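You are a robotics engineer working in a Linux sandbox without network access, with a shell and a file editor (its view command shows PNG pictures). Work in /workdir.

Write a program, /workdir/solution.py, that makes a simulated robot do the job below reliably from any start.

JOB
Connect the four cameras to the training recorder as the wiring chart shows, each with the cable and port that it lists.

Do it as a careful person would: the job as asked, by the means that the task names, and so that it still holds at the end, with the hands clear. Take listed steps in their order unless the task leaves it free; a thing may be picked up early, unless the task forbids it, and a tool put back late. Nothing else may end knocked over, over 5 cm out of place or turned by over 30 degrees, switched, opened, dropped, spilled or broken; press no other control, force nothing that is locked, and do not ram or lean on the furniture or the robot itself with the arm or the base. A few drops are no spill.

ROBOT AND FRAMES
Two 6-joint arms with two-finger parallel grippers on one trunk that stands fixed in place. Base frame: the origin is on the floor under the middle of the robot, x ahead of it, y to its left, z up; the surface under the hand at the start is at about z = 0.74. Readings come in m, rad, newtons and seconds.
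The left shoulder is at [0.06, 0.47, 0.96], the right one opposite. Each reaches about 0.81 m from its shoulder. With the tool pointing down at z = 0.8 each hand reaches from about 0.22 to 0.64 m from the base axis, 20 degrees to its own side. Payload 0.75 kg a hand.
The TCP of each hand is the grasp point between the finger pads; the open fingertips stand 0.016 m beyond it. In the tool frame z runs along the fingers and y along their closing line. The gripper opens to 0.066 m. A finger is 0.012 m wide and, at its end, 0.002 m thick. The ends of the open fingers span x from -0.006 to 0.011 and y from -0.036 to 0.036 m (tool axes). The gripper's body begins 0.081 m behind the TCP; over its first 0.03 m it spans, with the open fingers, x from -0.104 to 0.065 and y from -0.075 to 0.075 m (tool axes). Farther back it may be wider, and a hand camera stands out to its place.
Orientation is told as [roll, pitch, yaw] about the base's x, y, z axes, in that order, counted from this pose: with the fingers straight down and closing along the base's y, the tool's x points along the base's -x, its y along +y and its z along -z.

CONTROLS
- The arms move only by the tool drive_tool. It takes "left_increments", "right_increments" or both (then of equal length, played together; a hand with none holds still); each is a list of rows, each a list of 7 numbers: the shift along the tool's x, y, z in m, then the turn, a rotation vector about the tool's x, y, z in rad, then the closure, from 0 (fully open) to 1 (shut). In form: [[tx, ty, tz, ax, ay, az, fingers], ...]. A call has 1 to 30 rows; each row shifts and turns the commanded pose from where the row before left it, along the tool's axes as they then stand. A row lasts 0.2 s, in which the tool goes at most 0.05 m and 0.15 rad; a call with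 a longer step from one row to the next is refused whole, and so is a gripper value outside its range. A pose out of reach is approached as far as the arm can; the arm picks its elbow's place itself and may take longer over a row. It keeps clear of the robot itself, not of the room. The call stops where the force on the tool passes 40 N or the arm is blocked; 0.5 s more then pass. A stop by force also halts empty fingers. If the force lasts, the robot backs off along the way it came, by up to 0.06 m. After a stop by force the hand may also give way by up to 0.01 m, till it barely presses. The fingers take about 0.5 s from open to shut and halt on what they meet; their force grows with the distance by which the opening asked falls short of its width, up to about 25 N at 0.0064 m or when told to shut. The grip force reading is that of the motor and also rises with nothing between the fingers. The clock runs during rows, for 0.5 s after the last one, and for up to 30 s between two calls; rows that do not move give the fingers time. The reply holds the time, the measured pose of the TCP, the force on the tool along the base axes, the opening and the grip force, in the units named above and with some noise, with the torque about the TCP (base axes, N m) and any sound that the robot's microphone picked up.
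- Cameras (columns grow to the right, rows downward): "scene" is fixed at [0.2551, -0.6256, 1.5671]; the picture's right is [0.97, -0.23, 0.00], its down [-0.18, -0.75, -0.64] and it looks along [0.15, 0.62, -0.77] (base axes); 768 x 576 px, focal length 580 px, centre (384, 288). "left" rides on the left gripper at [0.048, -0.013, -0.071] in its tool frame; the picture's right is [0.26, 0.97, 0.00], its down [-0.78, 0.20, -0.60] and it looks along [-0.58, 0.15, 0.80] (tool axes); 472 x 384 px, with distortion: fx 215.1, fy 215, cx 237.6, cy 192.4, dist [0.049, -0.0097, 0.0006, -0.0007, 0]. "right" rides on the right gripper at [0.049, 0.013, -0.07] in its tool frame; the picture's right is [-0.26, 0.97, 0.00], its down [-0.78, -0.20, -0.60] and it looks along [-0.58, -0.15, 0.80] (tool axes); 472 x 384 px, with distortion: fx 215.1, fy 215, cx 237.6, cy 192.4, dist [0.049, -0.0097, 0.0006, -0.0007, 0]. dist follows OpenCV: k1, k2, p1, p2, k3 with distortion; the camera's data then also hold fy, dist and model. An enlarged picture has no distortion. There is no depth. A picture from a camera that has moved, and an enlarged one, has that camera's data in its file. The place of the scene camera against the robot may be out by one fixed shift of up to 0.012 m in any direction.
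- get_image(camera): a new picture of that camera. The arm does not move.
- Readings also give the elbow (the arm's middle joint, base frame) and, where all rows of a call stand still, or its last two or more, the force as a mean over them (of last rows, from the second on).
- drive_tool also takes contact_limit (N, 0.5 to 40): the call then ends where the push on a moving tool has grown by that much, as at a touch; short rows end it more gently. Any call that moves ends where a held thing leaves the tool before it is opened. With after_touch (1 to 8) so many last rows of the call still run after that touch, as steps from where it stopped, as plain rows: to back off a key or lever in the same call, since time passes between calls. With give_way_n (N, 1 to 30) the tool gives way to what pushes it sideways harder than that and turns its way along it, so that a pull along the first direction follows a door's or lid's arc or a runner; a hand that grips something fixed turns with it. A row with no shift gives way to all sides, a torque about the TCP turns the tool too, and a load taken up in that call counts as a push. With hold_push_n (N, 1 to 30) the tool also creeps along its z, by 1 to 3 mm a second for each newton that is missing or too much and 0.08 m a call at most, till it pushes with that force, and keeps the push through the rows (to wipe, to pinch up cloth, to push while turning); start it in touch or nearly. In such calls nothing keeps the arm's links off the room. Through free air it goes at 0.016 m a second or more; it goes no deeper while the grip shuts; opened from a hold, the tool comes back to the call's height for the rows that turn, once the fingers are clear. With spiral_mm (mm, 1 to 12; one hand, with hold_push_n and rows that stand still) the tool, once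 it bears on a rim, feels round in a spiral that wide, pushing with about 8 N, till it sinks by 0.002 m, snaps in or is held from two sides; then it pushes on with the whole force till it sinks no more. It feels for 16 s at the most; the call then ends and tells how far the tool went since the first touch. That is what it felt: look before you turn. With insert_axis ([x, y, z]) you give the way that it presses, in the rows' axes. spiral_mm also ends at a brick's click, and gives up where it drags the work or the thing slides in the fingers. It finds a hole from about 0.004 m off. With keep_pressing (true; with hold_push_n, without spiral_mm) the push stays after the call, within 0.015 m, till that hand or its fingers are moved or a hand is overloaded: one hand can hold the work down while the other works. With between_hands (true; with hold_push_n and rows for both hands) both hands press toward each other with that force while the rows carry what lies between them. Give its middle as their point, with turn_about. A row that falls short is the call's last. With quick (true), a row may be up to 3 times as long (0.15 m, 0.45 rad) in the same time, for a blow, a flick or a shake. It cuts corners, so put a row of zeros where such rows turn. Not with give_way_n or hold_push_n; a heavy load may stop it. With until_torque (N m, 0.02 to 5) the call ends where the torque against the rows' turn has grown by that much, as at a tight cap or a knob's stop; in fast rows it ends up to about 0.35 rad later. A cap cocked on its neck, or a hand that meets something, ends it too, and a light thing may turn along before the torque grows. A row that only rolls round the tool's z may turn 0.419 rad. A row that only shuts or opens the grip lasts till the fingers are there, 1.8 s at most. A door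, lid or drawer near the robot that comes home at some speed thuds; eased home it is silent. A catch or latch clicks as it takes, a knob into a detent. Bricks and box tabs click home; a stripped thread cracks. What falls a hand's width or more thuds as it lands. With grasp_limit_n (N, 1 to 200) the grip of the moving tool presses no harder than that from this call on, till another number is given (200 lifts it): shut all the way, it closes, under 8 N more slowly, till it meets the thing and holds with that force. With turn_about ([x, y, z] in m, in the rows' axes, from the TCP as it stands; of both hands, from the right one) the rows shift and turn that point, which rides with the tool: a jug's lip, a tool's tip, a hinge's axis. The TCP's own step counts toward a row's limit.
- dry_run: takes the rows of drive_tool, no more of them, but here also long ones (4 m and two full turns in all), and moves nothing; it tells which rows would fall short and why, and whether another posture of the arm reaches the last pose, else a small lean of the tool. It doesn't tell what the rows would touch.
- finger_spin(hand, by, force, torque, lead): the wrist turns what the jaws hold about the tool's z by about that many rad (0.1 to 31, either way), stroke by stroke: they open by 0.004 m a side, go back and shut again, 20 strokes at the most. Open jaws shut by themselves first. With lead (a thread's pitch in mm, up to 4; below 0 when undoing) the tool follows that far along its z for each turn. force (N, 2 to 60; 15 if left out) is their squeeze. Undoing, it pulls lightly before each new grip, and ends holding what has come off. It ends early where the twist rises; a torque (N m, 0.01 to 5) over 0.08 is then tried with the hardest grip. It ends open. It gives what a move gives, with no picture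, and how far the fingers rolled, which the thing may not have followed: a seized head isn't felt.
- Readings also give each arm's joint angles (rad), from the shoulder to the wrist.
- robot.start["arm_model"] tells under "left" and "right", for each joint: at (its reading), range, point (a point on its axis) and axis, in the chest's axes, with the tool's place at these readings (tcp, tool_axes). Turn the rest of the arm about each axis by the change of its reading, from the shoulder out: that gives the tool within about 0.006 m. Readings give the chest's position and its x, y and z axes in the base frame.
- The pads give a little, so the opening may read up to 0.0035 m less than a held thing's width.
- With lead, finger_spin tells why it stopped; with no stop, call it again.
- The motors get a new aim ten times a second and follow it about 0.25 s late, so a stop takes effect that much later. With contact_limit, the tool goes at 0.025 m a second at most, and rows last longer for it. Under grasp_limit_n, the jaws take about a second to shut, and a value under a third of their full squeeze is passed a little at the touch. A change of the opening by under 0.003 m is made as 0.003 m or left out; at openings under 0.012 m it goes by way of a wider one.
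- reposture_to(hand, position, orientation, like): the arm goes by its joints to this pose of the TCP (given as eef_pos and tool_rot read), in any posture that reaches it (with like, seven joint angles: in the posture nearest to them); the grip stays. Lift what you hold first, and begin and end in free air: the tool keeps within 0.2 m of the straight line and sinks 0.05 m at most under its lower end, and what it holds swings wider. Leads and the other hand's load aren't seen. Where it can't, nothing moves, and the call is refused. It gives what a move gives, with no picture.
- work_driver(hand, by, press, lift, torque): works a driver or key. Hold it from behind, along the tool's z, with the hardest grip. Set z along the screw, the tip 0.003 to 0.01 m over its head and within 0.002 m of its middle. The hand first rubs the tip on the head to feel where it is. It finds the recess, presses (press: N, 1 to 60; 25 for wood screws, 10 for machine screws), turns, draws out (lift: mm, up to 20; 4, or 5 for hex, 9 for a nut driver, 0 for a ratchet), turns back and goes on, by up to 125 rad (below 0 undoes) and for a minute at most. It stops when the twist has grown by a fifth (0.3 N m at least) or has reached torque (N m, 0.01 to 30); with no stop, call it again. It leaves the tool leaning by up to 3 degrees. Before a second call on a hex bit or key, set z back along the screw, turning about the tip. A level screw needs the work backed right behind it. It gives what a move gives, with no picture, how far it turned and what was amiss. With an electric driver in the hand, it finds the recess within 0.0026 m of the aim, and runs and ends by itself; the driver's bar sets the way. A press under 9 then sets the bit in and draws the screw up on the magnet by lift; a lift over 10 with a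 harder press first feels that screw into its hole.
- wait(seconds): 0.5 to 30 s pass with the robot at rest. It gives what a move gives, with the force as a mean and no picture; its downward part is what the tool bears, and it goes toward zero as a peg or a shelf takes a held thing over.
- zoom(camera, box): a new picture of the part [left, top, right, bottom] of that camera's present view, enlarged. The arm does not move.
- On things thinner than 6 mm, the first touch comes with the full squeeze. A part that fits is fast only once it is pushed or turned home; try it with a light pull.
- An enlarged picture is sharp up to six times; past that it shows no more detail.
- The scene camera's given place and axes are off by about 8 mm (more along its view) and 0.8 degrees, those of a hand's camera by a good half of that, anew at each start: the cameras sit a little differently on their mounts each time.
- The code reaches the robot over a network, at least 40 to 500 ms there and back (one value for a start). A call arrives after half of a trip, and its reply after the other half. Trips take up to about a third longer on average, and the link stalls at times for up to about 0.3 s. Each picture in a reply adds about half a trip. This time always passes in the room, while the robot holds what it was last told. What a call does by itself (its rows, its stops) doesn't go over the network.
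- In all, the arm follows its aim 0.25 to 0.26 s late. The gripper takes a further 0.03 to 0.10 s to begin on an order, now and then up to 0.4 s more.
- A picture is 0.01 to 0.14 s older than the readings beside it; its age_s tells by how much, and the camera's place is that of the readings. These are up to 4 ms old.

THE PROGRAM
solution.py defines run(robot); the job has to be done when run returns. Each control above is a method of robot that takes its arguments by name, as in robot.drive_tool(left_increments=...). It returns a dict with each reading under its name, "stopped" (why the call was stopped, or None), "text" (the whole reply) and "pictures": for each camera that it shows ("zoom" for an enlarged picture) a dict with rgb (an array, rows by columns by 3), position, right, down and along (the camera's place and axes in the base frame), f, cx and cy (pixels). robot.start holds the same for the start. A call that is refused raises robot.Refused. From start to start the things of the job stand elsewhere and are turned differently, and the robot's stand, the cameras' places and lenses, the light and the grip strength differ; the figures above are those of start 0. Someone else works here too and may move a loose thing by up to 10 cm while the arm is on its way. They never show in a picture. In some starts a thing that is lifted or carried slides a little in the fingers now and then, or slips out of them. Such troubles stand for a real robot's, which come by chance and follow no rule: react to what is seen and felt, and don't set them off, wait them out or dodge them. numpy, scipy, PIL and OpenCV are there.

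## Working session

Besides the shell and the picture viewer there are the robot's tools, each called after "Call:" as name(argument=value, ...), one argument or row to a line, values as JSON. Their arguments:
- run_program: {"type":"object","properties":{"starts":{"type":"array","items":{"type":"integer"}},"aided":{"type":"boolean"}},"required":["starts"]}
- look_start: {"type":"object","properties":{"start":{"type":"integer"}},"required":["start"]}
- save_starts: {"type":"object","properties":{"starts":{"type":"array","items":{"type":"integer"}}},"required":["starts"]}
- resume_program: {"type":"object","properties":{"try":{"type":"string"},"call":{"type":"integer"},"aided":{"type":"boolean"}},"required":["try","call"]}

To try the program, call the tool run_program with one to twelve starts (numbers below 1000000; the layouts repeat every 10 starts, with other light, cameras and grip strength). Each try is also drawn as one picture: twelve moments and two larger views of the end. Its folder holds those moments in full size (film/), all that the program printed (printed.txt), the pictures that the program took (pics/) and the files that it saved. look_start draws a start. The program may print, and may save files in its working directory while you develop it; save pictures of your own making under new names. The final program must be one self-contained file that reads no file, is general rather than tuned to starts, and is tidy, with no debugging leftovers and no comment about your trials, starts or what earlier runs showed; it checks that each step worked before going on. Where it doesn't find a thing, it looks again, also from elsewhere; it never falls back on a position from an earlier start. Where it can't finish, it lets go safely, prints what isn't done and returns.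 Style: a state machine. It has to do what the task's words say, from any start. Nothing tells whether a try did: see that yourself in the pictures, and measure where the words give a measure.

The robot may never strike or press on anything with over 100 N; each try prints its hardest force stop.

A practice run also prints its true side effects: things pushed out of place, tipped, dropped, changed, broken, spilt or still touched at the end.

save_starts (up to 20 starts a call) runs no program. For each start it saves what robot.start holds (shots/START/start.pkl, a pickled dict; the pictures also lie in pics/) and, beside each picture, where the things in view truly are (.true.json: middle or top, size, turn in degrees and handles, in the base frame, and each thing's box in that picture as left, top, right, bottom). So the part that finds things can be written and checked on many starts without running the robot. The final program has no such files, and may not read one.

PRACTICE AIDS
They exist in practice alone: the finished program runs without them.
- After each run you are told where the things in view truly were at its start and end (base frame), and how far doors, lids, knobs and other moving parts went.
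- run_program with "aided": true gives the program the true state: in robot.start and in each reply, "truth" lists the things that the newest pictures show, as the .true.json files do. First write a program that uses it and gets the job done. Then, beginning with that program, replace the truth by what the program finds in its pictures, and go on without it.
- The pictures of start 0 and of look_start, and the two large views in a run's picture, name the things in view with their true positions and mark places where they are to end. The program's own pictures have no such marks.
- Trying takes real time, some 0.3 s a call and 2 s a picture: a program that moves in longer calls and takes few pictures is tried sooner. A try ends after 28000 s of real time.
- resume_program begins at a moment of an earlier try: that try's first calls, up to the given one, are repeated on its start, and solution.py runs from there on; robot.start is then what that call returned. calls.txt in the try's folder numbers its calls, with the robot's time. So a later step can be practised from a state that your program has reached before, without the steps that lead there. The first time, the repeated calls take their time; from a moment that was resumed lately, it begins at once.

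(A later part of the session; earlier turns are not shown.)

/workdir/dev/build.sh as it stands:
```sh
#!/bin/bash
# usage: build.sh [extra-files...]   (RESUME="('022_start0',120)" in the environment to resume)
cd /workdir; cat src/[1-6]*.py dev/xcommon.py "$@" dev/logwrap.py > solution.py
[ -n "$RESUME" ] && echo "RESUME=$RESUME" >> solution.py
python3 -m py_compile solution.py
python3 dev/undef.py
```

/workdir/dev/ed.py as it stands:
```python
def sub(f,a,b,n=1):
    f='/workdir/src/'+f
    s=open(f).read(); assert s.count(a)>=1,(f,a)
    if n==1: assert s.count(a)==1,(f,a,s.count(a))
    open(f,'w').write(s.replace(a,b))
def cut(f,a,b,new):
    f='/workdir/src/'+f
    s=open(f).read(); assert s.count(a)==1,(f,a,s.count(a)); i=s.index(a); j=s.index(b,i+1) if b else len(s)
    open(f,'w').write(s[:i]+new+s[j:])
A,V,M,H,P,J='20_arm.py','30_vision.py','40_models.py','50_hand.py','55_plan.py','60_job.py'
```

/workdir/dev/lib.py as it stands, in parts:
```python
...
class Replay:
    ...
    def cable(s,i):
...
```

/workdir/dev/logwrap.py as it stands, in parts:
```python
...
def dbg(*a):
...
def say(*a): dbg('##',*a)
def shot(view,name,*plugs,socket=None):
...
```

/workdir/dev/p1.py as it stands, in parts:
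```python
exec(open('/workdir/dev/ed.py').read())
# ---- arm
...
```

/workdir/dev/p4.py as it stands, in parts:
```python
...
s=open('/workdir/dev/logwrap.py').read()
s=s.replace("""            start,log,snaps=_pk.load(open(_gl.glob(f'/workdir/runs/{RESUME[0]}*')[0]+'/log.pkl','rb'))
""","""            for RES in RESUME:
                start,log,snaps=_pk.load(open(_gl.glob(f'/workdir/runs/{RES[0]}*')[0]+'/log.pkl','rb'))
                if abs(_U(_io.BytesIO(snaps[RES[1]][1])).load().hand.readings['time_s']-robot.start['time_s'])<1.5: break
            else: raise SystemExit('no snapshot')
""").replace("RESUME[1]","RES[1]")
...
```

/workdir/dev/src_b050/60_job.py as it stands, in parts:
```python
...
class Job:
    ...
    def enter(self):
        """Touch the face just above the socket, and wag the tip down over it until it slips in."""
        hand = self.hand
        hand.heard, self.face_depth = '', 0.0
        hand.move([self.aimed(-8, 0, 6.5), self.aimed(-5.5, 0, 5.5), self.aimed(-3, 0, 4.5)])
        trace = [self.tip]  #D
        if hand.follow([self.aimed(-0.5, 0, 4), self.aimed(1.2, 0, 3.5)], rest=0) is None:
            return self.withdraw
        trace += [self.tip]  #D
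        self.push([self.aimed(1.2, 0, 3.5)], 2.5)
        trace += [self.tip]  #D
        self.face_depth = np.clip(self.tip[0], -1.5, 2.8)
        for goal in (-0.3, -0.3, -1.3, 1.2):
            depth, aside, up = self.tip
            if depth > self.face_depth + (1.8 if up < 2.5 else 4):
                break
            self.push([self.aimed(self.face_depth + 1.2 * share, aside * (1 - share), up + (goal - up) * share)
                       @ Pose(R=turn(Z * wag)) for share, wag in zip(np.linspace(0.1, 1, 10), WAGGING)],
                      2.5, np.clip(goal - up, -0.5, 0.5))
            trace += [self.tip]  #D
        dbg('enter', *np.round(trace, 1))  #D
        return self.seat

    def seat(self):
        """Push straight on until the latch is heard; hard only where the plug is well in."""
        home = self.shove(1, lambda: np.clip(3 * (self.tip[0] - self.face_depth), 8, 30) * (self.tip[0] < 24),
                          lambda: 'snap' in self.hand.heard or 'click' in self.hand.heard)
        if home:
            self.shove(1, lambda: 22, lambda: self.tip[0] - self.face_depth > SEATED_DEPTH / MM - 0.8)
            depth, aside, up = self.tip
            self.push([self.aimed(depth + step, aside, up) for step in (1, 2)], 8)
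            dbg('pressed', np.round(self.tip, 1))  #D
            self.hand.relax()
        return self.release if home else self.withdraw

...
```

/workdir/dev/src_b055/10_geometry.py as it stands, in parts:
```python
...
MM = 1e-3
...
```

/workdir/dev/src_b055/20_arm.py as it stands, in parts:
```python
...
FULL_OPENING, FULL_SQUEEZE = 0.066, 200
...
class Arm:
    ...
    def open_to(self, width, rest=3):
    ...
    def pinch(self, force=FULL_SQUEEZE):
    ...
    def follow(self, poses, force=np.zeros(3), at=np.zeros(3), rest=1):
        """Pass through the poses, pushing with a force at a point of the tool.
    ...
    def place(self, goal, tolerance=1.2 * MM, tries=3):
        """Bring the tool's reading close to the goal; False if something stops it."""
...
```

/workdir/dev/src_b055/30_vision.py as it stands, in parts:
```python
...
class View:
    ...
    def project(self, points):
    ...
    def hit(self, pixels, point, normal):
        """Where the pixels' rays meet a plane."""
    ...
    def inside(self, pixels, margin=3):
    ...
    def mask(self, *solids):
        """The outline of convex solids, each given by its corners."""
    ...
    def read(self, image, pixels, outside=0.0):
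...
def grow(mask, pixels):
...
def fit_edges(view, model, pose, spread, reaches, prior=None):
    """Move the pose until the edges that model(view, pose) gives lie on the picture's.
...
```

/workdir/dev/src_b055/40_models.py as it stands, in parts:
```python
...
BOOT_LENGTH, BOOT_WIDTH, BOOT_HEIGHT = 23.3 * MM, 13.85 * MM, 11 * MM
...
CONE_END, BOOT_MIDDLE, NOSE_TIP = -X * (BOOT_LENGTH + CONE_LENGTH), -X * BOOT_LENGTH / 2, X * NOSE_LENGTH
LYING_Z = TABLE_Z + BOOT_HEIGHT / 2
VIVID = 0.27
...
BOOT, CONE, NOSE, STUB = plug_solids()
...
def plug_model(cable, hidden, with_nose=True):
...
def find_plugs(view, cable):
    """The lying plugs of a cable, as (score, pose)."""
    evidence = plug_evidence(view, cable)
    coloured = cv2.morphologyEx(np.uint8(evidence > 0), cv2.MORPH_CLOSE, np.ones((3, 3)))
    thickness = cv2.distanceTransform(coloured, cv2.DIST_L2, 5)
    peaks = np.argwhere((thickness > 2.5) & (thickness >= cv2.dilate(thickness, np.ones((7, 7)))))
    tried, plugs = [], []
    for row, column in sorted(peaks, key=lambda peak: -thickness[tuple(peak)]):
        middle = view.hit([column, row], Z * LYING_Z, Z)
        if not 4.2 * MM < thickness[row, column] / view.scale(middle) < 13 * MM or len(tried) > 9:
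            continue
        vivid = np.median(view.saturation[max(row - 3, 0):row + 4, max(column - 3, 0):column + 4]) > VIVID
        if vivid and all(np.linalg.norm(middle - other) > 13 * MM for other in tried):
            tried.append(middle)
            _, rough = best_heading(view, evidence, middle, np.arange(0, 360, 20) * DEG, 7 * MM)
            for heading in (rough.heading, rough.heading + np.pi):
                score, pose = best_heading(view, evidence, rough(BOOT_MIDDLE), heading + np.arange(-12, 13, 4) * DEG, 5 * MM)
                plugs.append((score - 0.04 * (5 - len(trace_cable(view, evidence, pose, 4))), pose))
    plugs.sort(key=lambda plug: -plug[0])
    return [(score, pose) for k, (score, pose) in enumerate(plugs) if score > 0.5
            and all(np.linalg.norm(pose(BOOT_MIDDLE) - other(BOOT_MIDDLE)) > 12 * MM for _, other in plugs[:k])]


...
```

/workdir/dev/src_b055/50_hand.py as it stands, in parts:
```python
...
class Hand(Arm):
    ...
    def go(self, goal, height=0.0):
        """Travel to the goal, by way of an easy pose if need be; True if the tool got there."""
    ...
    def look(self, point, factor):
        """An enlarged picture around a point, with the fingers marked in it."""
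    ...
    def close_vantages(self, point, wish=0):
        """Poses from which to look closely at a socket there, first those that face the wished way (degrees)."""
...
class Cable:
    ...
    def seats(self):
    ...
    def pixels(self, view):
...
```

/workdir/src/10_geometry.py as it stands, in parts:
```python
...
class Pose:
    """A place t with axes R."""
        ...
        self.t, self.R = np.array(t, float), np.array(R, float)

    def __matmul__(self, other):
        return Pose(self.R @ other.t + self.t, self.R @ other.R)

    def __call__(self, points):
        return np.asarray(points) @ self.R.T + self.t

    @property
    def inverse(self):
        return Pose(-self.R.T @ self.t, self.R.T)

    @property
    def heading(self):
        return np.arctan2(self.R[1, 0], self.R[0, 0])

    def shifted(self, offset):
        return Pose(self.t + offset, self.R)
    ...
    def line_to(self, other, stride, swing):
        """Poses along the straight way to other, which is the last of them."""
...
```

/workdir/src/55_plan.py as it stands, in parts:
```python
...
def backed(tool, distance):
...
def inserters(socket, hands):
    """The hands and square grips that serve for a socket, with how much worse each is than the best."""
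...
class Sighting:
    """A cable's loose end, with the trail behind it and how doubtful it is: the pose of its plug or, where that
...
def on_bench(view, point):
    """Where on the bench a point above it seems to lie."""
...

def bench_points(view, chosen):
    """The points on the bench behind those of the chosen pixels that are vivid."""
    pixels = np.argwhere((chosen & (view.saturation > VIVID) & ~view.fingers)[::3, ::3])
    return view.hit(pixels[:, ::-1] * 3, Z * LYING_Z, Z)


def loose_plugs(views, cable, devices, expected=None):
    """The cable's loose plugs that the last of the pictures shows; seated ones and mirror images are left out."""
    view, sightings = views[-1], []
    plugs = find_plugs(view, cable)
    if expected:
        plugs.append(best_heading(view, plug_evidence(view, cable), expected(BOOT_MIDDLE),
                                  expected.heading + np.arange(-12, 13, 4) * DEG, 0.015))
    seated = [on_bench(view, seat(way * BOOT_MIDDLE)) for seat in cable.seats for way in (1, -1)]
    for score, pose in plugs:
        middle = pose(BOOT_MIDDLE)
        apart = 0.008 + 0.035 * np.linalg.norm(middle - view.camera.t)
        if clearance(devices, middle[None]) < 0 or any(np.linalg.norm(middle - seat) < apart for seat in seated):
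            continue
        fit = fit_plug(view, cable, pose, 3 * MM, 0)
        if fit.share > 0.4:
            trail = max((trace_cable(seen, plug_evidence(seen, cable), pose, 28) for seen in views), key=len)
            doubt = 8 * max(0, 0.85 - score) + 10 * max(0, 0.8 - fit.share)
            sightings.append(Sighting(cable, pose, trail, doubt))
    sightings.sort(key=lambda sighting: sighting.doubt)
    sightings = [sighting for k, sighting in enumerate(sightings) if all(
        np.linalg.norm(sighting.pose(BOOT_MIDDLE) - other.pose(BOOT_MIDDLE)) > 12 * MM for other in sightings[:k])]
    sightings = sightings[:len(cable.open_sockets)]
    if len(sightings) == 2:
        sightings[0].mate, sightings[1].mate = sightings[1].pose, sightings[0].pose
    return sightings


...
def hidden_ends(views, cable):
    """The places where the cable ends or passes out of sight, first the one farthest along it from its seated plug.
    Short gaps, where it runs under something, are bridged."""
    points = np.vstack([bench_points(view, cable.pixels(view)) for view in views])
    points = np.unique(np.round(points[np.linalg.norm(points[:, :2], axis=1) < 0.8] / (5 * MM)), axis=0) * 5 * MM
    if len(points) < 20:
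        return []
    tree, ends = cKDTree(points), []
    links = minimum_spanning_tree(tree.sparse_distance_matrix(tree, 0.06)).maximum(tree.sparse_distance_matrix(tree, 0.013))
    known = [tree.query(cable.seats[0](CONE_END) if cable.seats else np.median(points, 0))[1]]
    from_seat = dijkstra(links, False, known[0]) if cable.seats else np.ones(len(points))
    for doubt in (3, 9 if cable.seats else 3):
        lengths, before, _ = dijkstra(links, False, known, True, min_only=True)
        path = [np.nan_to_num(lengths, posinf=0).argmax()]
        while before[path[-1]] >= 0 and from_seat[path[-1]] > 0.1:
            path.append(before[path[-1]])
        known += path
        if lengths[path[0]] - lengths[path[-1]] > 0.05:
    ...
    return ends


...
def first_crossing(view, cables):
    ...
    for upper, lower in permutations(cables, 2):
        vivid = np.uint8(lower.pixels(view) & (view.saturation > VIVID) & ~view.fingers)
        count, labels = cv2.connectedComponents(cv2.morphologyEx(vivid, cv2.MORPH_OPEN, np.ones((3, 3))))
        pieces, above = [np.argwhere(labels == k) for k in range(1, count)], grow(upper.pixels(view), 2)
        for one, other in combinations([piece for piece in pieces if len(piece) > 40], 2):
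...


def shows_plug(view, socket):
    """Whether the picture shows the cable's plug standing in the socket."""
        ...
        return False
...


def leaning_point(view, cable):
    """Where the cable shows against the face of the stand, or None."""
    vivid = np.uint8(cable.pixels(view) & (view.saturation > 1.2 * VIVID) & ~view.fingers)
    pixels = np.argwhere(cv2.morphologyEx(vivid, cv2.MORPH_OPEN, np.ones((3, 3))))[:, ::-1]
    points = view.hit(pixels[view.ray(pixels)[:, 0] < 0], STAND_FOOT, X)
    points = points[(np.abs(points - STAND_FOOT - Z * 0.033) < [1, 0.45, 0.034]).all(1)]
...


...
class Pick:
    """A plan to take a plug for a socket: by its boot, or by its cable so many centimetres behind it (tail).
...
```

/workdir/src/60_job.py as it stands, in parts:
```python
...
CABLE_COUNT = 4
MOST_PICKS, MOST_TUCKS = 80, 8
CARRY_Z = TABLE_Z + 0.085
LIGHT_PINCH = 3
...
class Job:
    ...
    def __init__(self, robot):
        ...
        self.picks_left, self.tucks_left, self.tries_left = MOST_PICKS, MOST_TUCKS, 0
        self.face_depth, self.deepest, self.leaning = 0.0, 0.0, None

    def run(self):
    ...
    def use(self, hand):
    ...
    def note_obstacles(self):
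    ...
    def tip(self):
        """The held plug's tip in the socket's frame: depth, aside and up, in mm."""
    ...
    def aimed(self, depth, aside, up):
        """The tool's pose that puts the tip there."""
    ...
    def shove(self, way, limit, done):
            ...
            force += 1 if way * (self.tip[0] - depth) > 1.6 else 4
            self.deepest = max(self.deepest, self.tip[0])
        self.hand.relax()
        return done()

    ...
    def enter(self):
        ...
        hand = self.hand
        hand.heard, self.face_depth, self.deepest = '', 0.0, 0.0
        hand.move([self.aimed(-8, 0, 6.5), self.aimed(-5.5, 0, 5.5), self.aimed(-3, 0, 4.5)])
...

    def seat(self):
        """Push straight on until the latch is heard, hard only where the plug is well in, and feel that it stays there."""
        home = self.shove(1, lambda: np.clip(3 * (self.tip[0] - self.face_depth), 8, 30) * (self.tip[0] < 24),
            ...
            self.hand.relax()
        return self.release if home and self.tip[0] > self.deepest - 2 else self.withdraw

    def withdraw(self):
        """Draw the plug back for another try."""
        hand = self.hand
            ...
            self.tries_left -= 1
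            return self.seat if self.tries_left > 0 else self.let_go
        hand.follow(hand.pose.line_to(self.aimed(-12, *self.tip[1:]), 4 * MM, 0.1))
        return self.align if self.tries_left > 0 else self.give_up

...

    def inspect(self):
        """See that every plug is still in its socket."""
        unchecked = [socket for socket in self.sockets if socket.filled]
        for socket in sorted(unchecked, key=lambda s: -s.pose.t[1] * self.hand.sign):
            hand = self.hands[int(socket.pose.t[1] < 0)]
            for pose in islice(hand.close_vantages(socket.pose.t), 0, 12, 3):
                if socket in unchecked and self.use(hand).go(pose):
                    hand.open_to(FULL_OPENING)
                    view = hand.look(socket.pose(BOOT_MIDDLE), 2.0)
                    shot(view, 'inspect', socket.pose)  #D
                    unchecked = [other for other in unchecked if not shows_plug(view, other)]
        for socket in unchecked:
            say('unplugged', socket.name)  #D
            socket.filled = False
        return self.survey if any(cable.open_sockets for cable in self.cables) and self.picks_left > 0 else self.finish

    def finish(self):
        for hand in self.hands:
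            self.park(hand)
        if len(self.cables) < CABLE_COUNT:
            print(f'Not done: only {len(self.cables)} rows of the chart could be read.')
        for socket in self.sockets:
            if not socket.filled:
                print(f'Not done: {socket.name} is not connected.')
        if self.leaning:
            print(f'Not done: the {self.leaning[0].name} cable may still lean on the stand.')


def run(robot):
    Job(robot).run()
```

View /tmp/m.png

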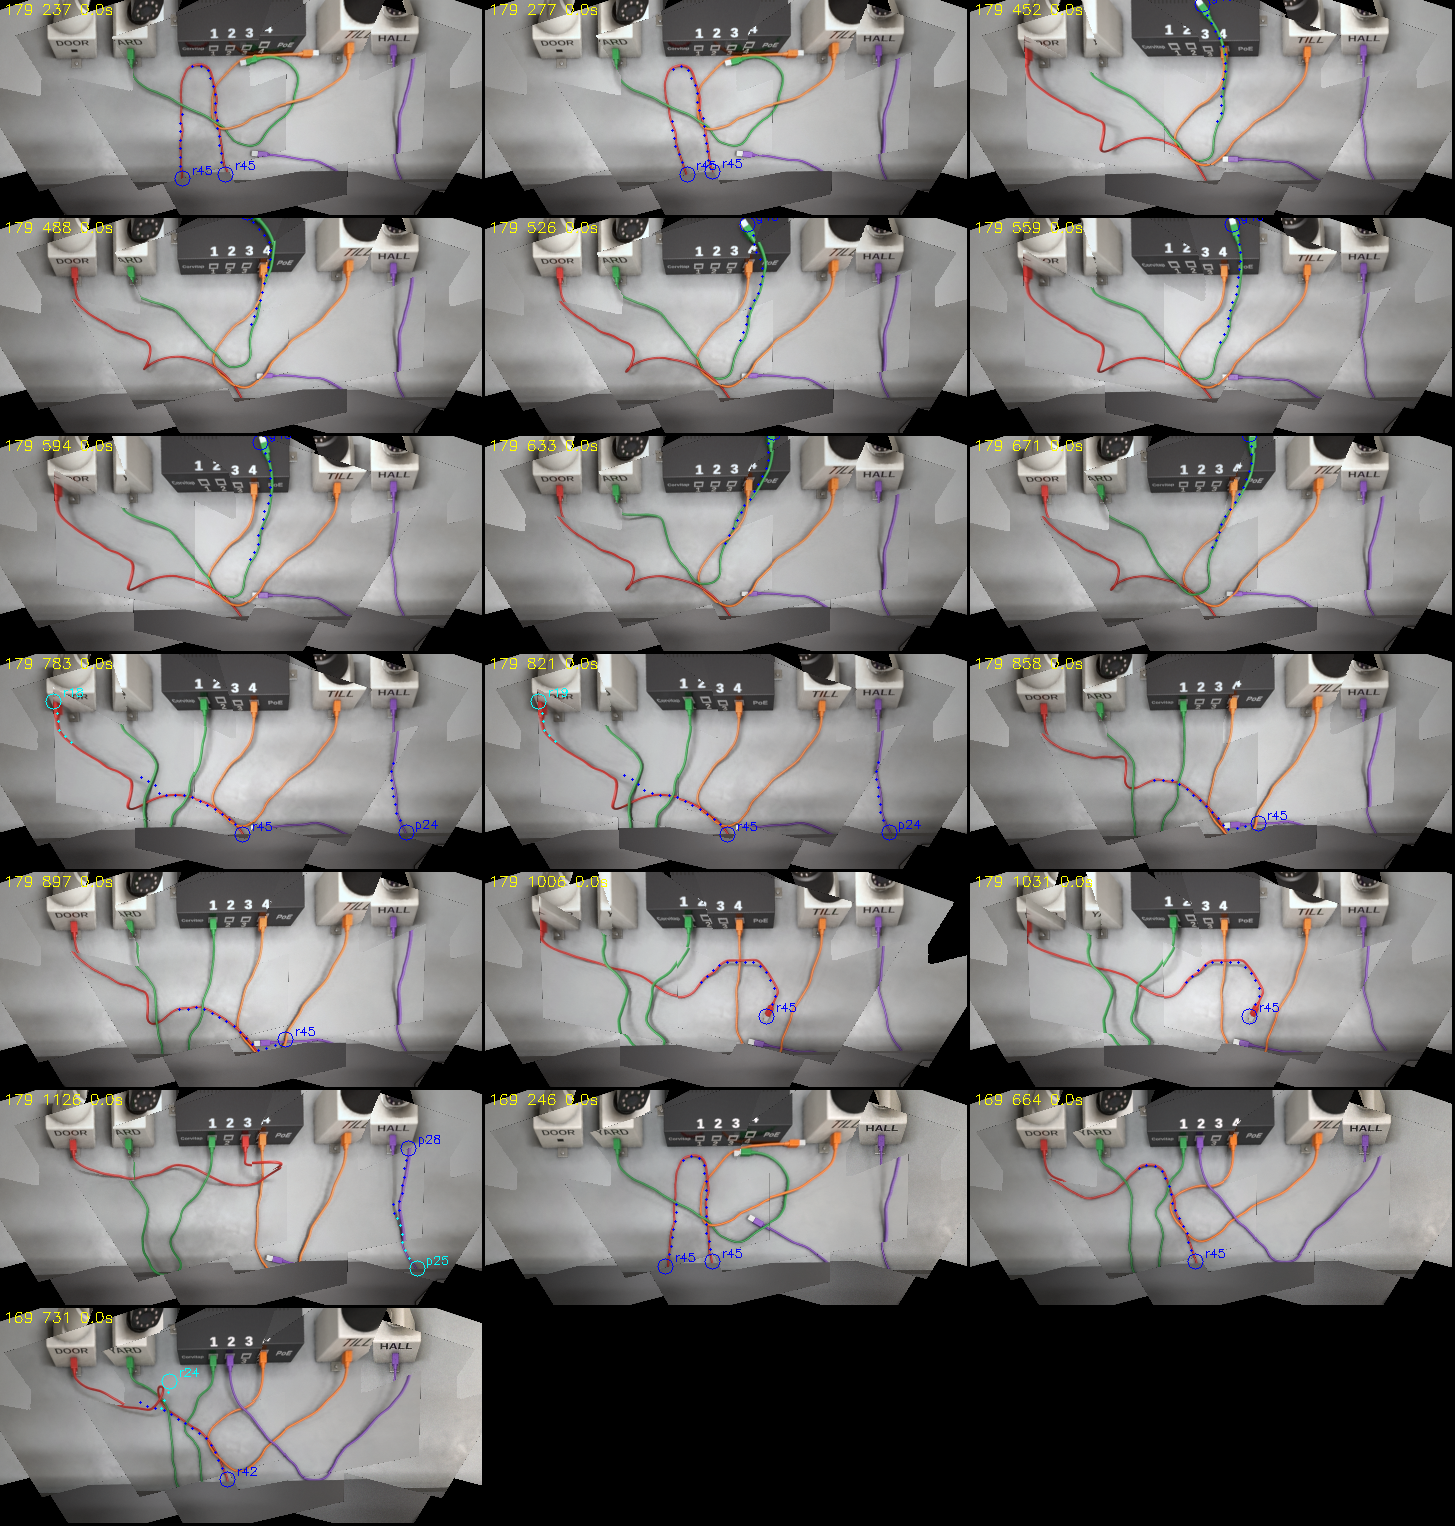

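```bash
cd /workdir && python3 - <<'E'
exec(open('/workdir/dev/ed.py').read())
sub(P,"""    known = [tree.query(cable.seats[0](CONE_END) if cable.seats else np.median(points, 0))[1]]
    from_seat = dijkstra(links, False, known[0]) if cable.seats else np.ones(len(points))
    for doubt in (3, 9 if cable.seats else 3):
""","""    seats = [on_bench(view, seat(CONE_END)) for seat in cable.seats for view in views]
    known = list(tree.query(seats or [np.median(points, 0)])[1])
    from_seat = dijkstra(links, False, known, min_only=True) if seats else np.ones(len(points))
    for doubt in (3, 9 if seats else 3):
""")
cut(P,"def shows_plug(view, socket):","def leaning_point(",'''def standing_plug(view, socket):
    """The pose of the cable's plug if the picture shows it standing in the socket, all the way or not; else None."""
    if not view.inside(view.project(socket.pose(BOOT))).all():
        return None
    own = socket.cable.pixels(view)
    others = view.fingers | grow(view.coloured & ~own, 1)
    fit = max((fit_edges(view, plug_model(socket.cable, others, False), socket.pose @ Pose(-X * gap * MM),
                         [5 * MM, 2 * MM, 0.7 * MM, 0.02, 0.02, 0.04], (10, 7, 5, 3, 2, 2)) for gap in (0, 5, 10)),
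              key=lambda fit: fit.count)
    boot = view.mask(fit.pose(BOOT)) & ~others
    dbg('shows', socket.name, round(own[boot].mean(), 2), boot.sum(), fit.count, round(fit.share, 2), np.round(socket.pose.inverse(fit.pose.t) / MM, 1))  #D
    return fit.pose if fit.share > 0.6 and boot.sum() > 500 and own[boot].mean() > 0.7 else None


''')
cut(J,"    def inspect(self):","    def finish(self):",'''    def inspect(self):
        """See that every plug still stands in its socket, all the way in."""
        plugs, filled = {}, [socket for socket in self.sockets if socket.filled]
        for socket in sorted(filled, key=lambda s: -s.pose.t[1] * self.hand.sign):
            hand = self.hands[int(socket.pose.t[1] < 0)]
            for pose in islice(hand.close_vantages(socket.pose.t), 0, 12, 3):
                if not plugs.get(socket) and self.use(hand).go(pose):
                    hand.open_to(FULL_OPENING)
                    view = hand.look(socket.pose(BOOT_MIDDLE), 2.0)
                    shot(view, 'inspect', socket.pose)  #D
                    plugs = {other: plugs.get(other) or standing_plug(view, other) for other in filled}
        for socket in filled:
            socket.filled = bool(plugs.get(socket))
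            if not socket.filled: say('unplugged', socket.name)  #D
        self.proud = [socket for socket in filled if socket.filled and socket.gap_to(plugs[socket]) > MOST_GAP]
        if self.picks_left <= 0:
            return self.finish
        if self.proud:
            return self.press_home
        return self.survey if any(cable.open_sockets for cable in self.cables) else self.finish

    def press_home(self):
        """Pinch a plug that stands proud of its socket, to push it in."""
        socket, self.picks_left, self.tries_left = self.proud[0], self.picks_left - 5, 3
        say('proud', socket.name)  #D
        socket.filled = False
        self.note_obstacles()
        ways, socket.filled = inserters(socket, self.hands), True
        if not ways:
            return self.survey
        hand, grip = min(ways, key=ways.get)
        self.use(hand).open_to(FULL_OPENING, 0)
        plug = hand.go(backed(socket.pose @ grip.tool, 0.05)) and standing_plug(hand.look(socket.pose(BOOT_MIDDLE), 2.8), socket)
        if not plug or socket.gap_to(plug) < MOST_GAP:
            return self.survey
        self.pick = Pick(Sighting(socket.cable, plug, [], 0), socket, hand, grip, plug, 0, 0, grip)
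        self.target, self.held, self.face_depth = Pose(plug(X * socket.gap_to(plug)), socket.pose.R), grip.held, 0.0
        tool, socket.filled, hand.heard = Pose(plug.t, socket.pose.R) @ grip.tool, False, ''
        hand.open_to(0.026)
        hand.place(backed(tool, 0.015), 1.5 * MM, 2)
        hand.place(tool, 1.5 * MM, 2)
        hand.pinch()
        return self.seat

''')
sub(J,"""        if self.leaning:
            print(""","""        for socket in self.proud:
            print(f'Not done: the plug is not all the way in {socket.name}.')
        if self.leaning:
            print(""")
sub(J,"        self.face_depth, self.deepest, self.leaning = 0.0, 0.0, None\n","        self.face_depth, self.leaning, self.proud = 0.0, None, []\n")
sub(J,"            self.deepest = max(self.deepest, self.tip[0])\n","")
sub(J,"hand.heard, self.face_depth, self.deepest = '', 0.0, 0.0","hand.heard, self.face_depth = '', 0.0")
sub(J,"return self.release if home and self.tip[0] > self.deepest - 2 else self.withdraw","return self.release if home else self.withdraw")
sub(J,"hard only where the plug is well in, and feel that it stays there.","hard only where the plug is well in.")
sub(J,'''        """Draw the plug back for another try."""''','''        """Draw the plug back for another try. One that sticks in the socket is left to the last look."""''')
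sub(J,"""            return self.seat if self.tries_left > 0 else self.let_go
        hand.follow(hand.pose.line_to(self.aimed(-12, *self.tip[1:]), 4 * MM, 0.1))
""","""            return self.seat if self.tries_left > 0 else self.release
        hand.follow(hand.pose.line_to(self.aimed(-12, *self.tip[1:]), 4 * MM, 0.1), rest=3)
        if hand.width < BOOT_HEIGHT - MM:
            return self.release
""")
sub(J,"MOST_PICKS, MOST_TUCKS = 80, 8\n","MOST_PICKS, MOST_TUCKS = 110, 8\nMOST_GAP = 3 * MM\n")
sub(H,"""    @property
    def boxes(self):""","""    def gap_to(self, plug):
        \"\"\"How far a plug's boot stands off the socket.\"\"\"
        return -self.pose.inverse(plug.t)[0]

    @property
    def boxes(self):""")
E
python3 dev/he.py 055_start179:1120:2000 050_start143:0:2000:3 045_start139:0:2000:2; cat dev/res.py; grep -n "inspect" runs/051_start146/dbg.txt | head -3;  grep -n -- "-- survey" runs/055_start179/dbg.txt | tail -8 | cut -d: -f2 | tr '\n' ' '
```

```text
def resumed(job):
    for c in job.cables: c.laid=[]; c.tried=[]; c.side=getattr(c,"side",0); c.roll=getattr(c,"roll",0.0)
    for s in job.sockets: s.setbacks={'left':0,'right':0}
    job.picks_left=40; job.seen=None
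    global TIME_CAP
    TIME_CAP=job.hand.readings['time_s']+MORE
    return job.survey
MORE=150
463:[484] -- inspect t 958 cpu 40
[1006] -- survey t 1824 cpu 146 [1031] -- survey t 1871 cpu 151 [1068] -- survey t 1939 cpu 156 [1126] -- survey t 2066 cpu 165 [1165] -- survey t 2128 cpu 167 [1188] -- survey t 2164 cpu 169 [1211] -- survey t 2199 cpu 171 [1232] -- survey t 2234 cpu 172 Traceback (most recent call last):
  File "/workdir/dev/he.py", line 14, in <module>
    run,lo,hi,step=(a.split(':')+['1'])[:4]; R=Replay(run); groups=[]
                                               ~~~~~~^^^^^
  File "<string>", line 47, in __init__
FileNotFoundError: [Errno 2] No such file or directory: '/workdir/runs/045_start139/log.pkl'
```

View /tmp/m.png

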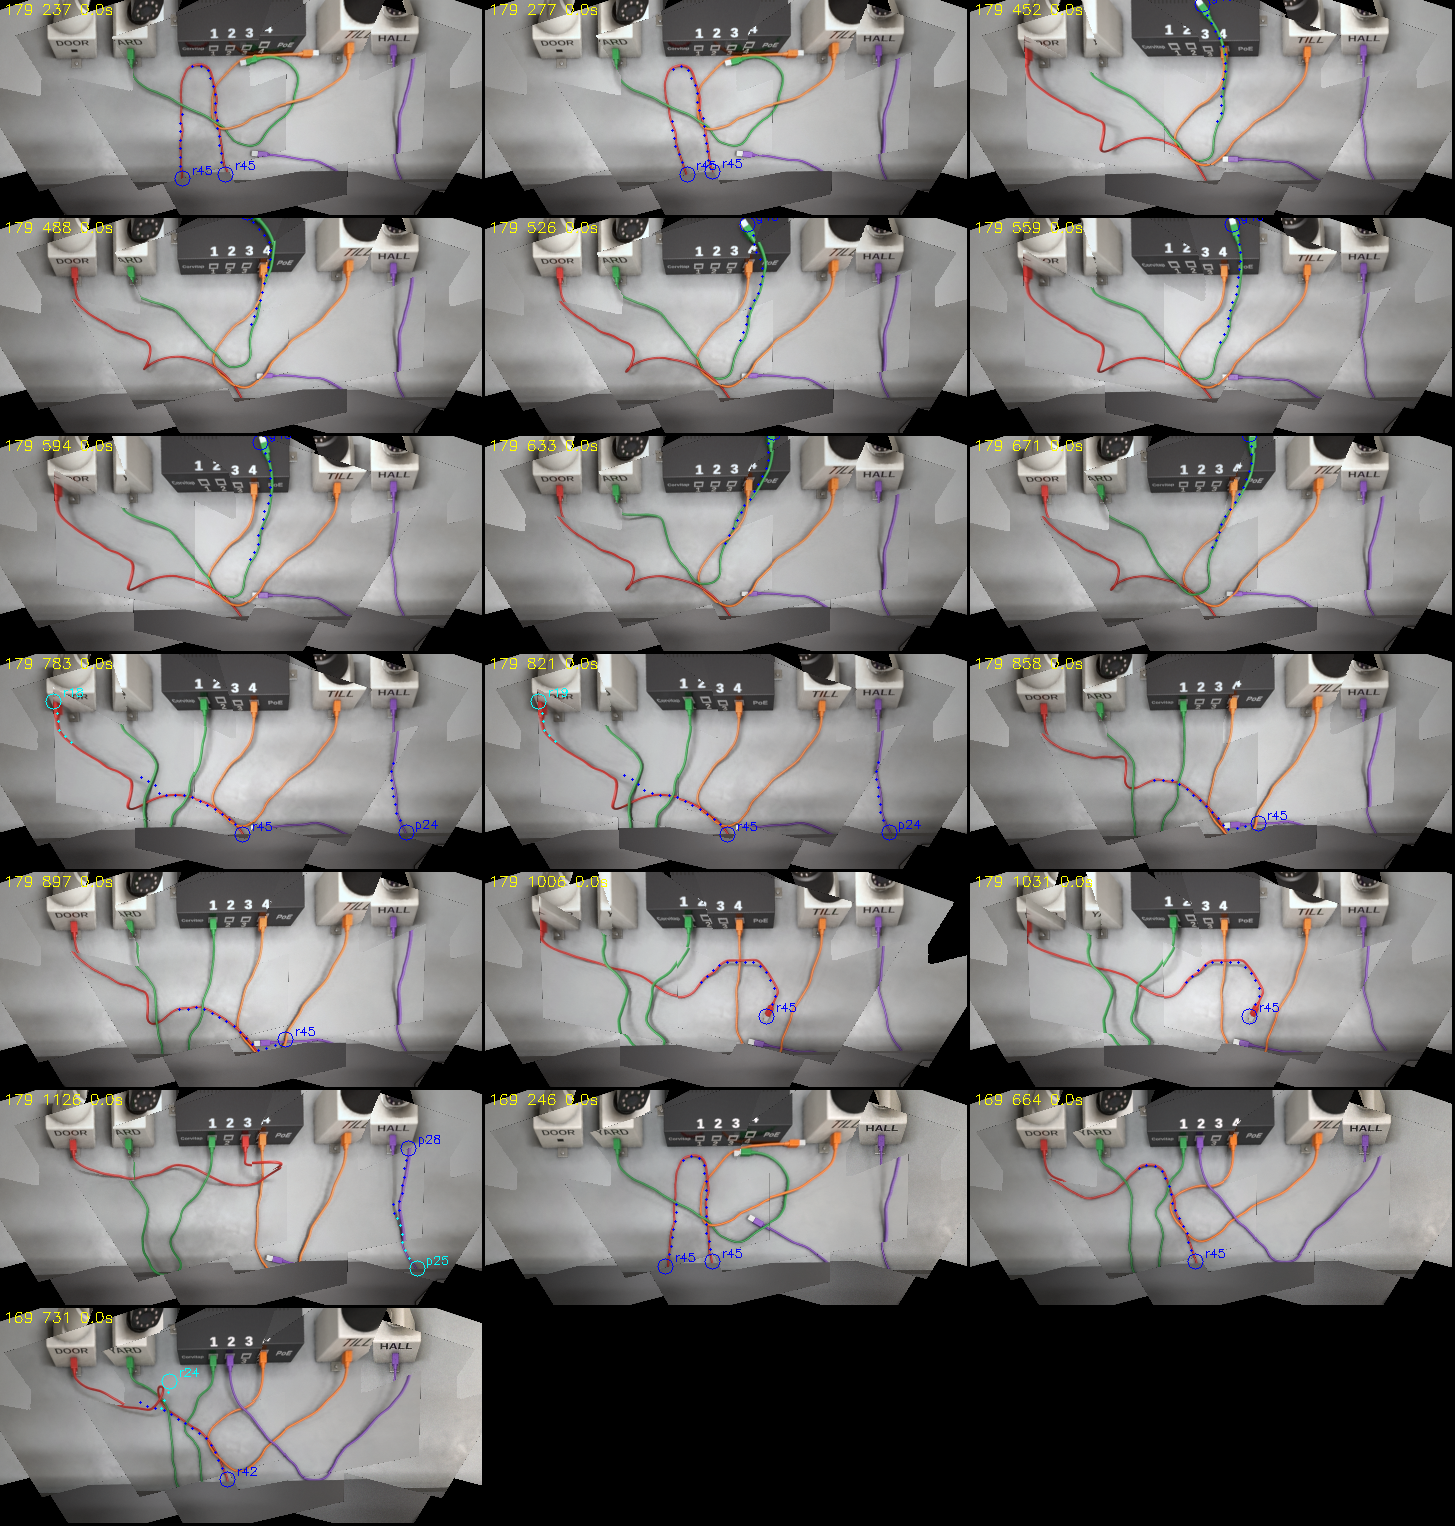

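```bash
cd /workdir && python3 dev/he.py 055_start179:1120:2000 050_start143:0:2000:3 050_start149:0:2000:3 050_start153:0:2000:3; df -h /workdir | tail -1
```

```text
15
/dev/vda        252G  6.9G   75G   9% /
```

View /tmp/m.png

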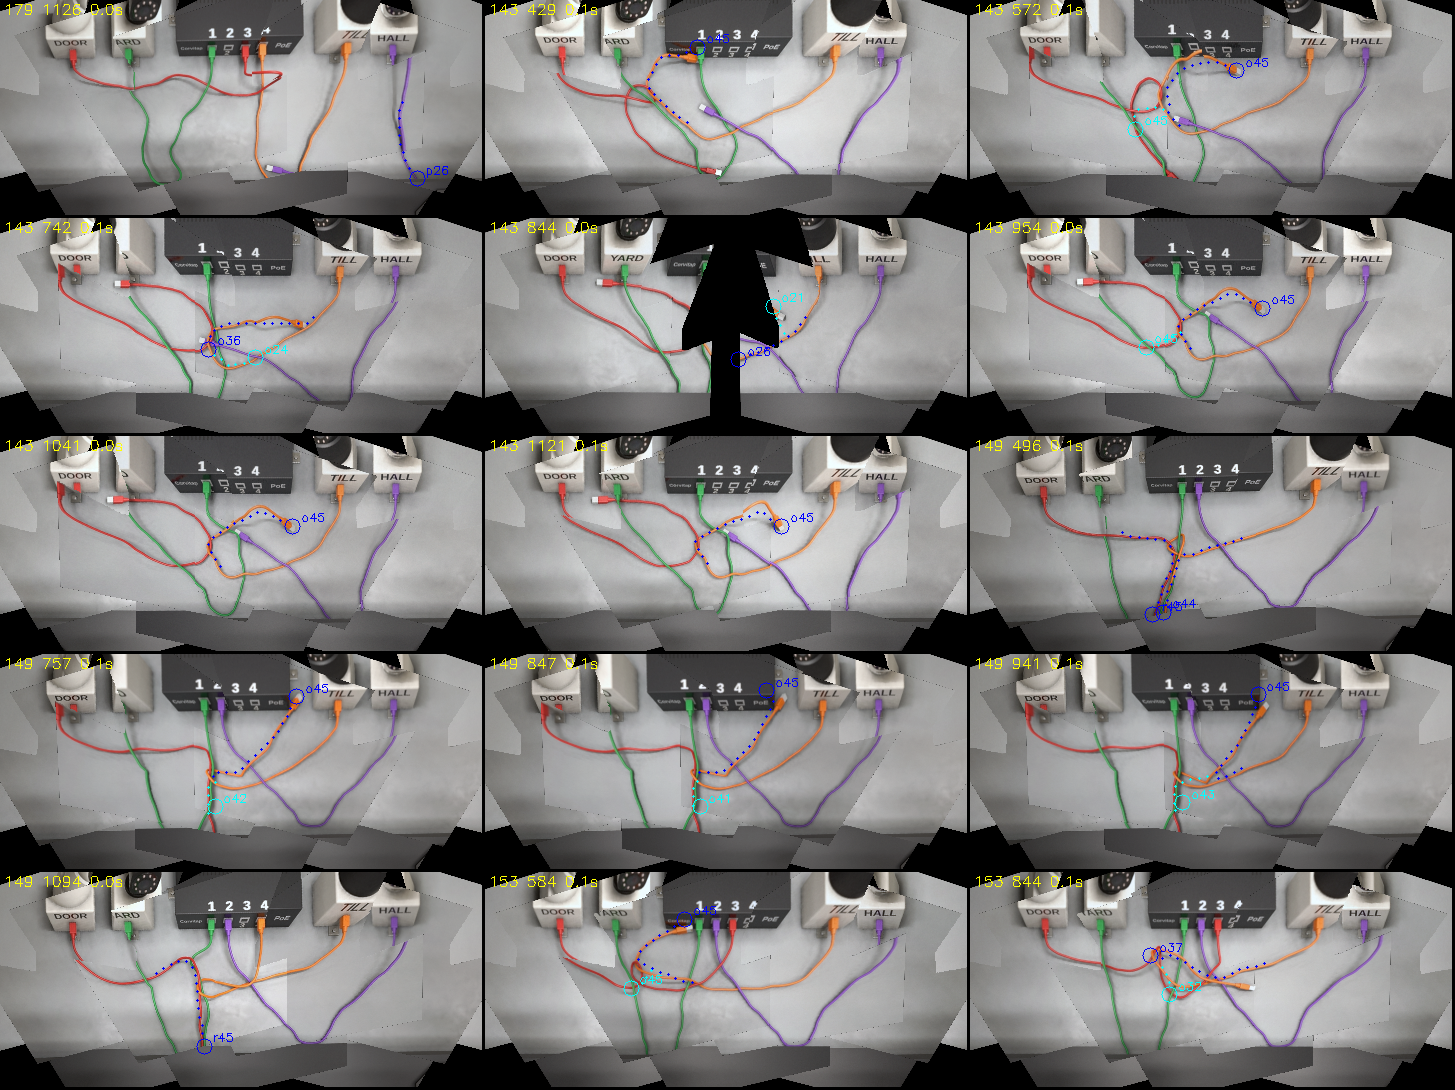

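```bash
cd /workdir && python3 - <<'E'
exec(open('/workdir/dev/ed.py').read())
cut(P,"def bench_points(view, chosen):","def loose_plugs(",'''def vivid(view, chosen, least=VIVID):
    """Those of the chosen pixels that are of a strong colour, less the thin fringes where two colours meet."""
    return cv2.morphologyEx(np.uint8(chosen & (view.saturation > least) & ~view.fingers), cv2.MORPH_OPEN, np.ones((3, 3)))


def bench_points(view, chosen):
    """The points on the bench behind those of the chosen pixels that are vivid."""
    return view.hit(np.argwhere(vivid(view, chosen)[::3, ::3])[:, ::-1] * 3, Z * LYING_Z, Z)


''')
sub(P,"""        vivid = np.uint8(lower.pixels(view) & (view.saturation > VIVID) & ~view.fingers)
        count, labels = cv2.connectedComponents(cv2.morphologyEx(vivid, cv2.MORPH_OPEN, np.ones((3, 3))))
""","""        count, labels = cv2.connectedComponents(vivid(view, lower.pixels(view)))
""")
sub(P,"""    vivid = np.uint8(cable.pixels(view) & (view.saturation > 1.2 * VIVID) & ~view.fingers)
    pixels = np.argwhere(cv2.morphologyEx(vivid, cv2.MORPH_OPEN, np.ones((3, 3))))[:, ::-1]
""","""    pixels = np.argwhere(vivid(view, cable.pixels(view), 1.2 * VIVID))[:, ::-1]
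""")
sub(M,"""        vivid = np.median(view.saturation[max(row - 3, 0):row + 4, max(column - 3, 0):column + 4]) > VIVID
        if vivid and all(""","""        saturation = np.median(view.saturation[max(row - 3, 0):row + 4, max(column - 3, 0):column + 4])
        if saturation > VIVID and all(""")
E
cat > dev/res.py <<'E'
def resumed(job):
    for c in job.cables: c.turn=getattr(c,"turn",0); c.lane=getattr(c,"lane",None)
    job.seen=None; job.picks_left=max(job.picks_left,40)
    global TIME_CAP
    TIME_CAP=job.hand.readings['time_s']+MORE
    return job.survey if any(c.open_sockets for c in job.cables) else job.inspect
MORE=900
E
RESUME="[('051_start146',484)]" dev/build.sh dev/res.py; sed -n '484,486p' runs/051_start146/calls.txt | cut -c1-150
```

```text
484 958.0 s zoom
485 965.3 s drive_tool
486 969.2 s drive_tool
```

Call:
resume_program(
  try="051_start146",
  call=484,
)

```text
start 146: the program ran to its end; ended at 1218 s after 116 calls; force stops 20, the hardest at 45 N; side effects: none; picture: runs/056_start146/film.png
truly, at the start (base frame, m): red network cable middle [0.382, 0.337, 0.743]; red plug middle [0.28, 0.184, 0.745], turned 154.0 degrees; red plug middle [0.323, 0.163, 0.745], turned 154.0 degrees; green network cable middle [0.448, -0.232, 0.743]; green plug middle [0.385, -0.072, 0.745], turned 33.0 degrees; green plug middle [0.425, -0.046, 0.745], turned 33.0 degrees; orange network cable middle [0.317, 0.252, 0.746]; orange plug middle [0.392, 0.085, 0.745], turned -147.0 degrees; orange plug middle [0.432, 0.111, 0.745], turned -147.0 degrees; purple network cable middle [0.271, -0.175, 0.743]; purple plug middle [0.306, 0.006, 0.745], turned -18.0 degrees; purple plug middle [0.351, -0.009, 0.745], turned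 -18.0 degrees
truly, at the end (base frame, m): red network cable middle [0.354, 0.186, 0.753]; red plug middle [0.507, -0.008, 0.772], turned -91.0 degrees; red plug middle [0.507, 0.379, 0.772], turned -88.0 degrees; green network cable middle [0.335, 0.12, 0.752]; green plug middle [0.507, 0.245, 0.772], turned -89.0 degrees; green plug middle [0.507, 0.064, 0.772], turned -89.0 degrees; orange network cable middle [0.341, -0.083, 0.756]; orange plug middle [0.507, -0.225, 0.772], turned -92.0 degrees; orange plug middle [0.507, -0.044, 0.772], turned -91.0 degrees; purple network cable middle [0.353, -0.166, 0.754]; purple plug middle [0.506, 0.028, 0.772], turned -90.0 degrees; purple plug middle [0.507, -0.36, 0.772], turned -92.0 degrees
```

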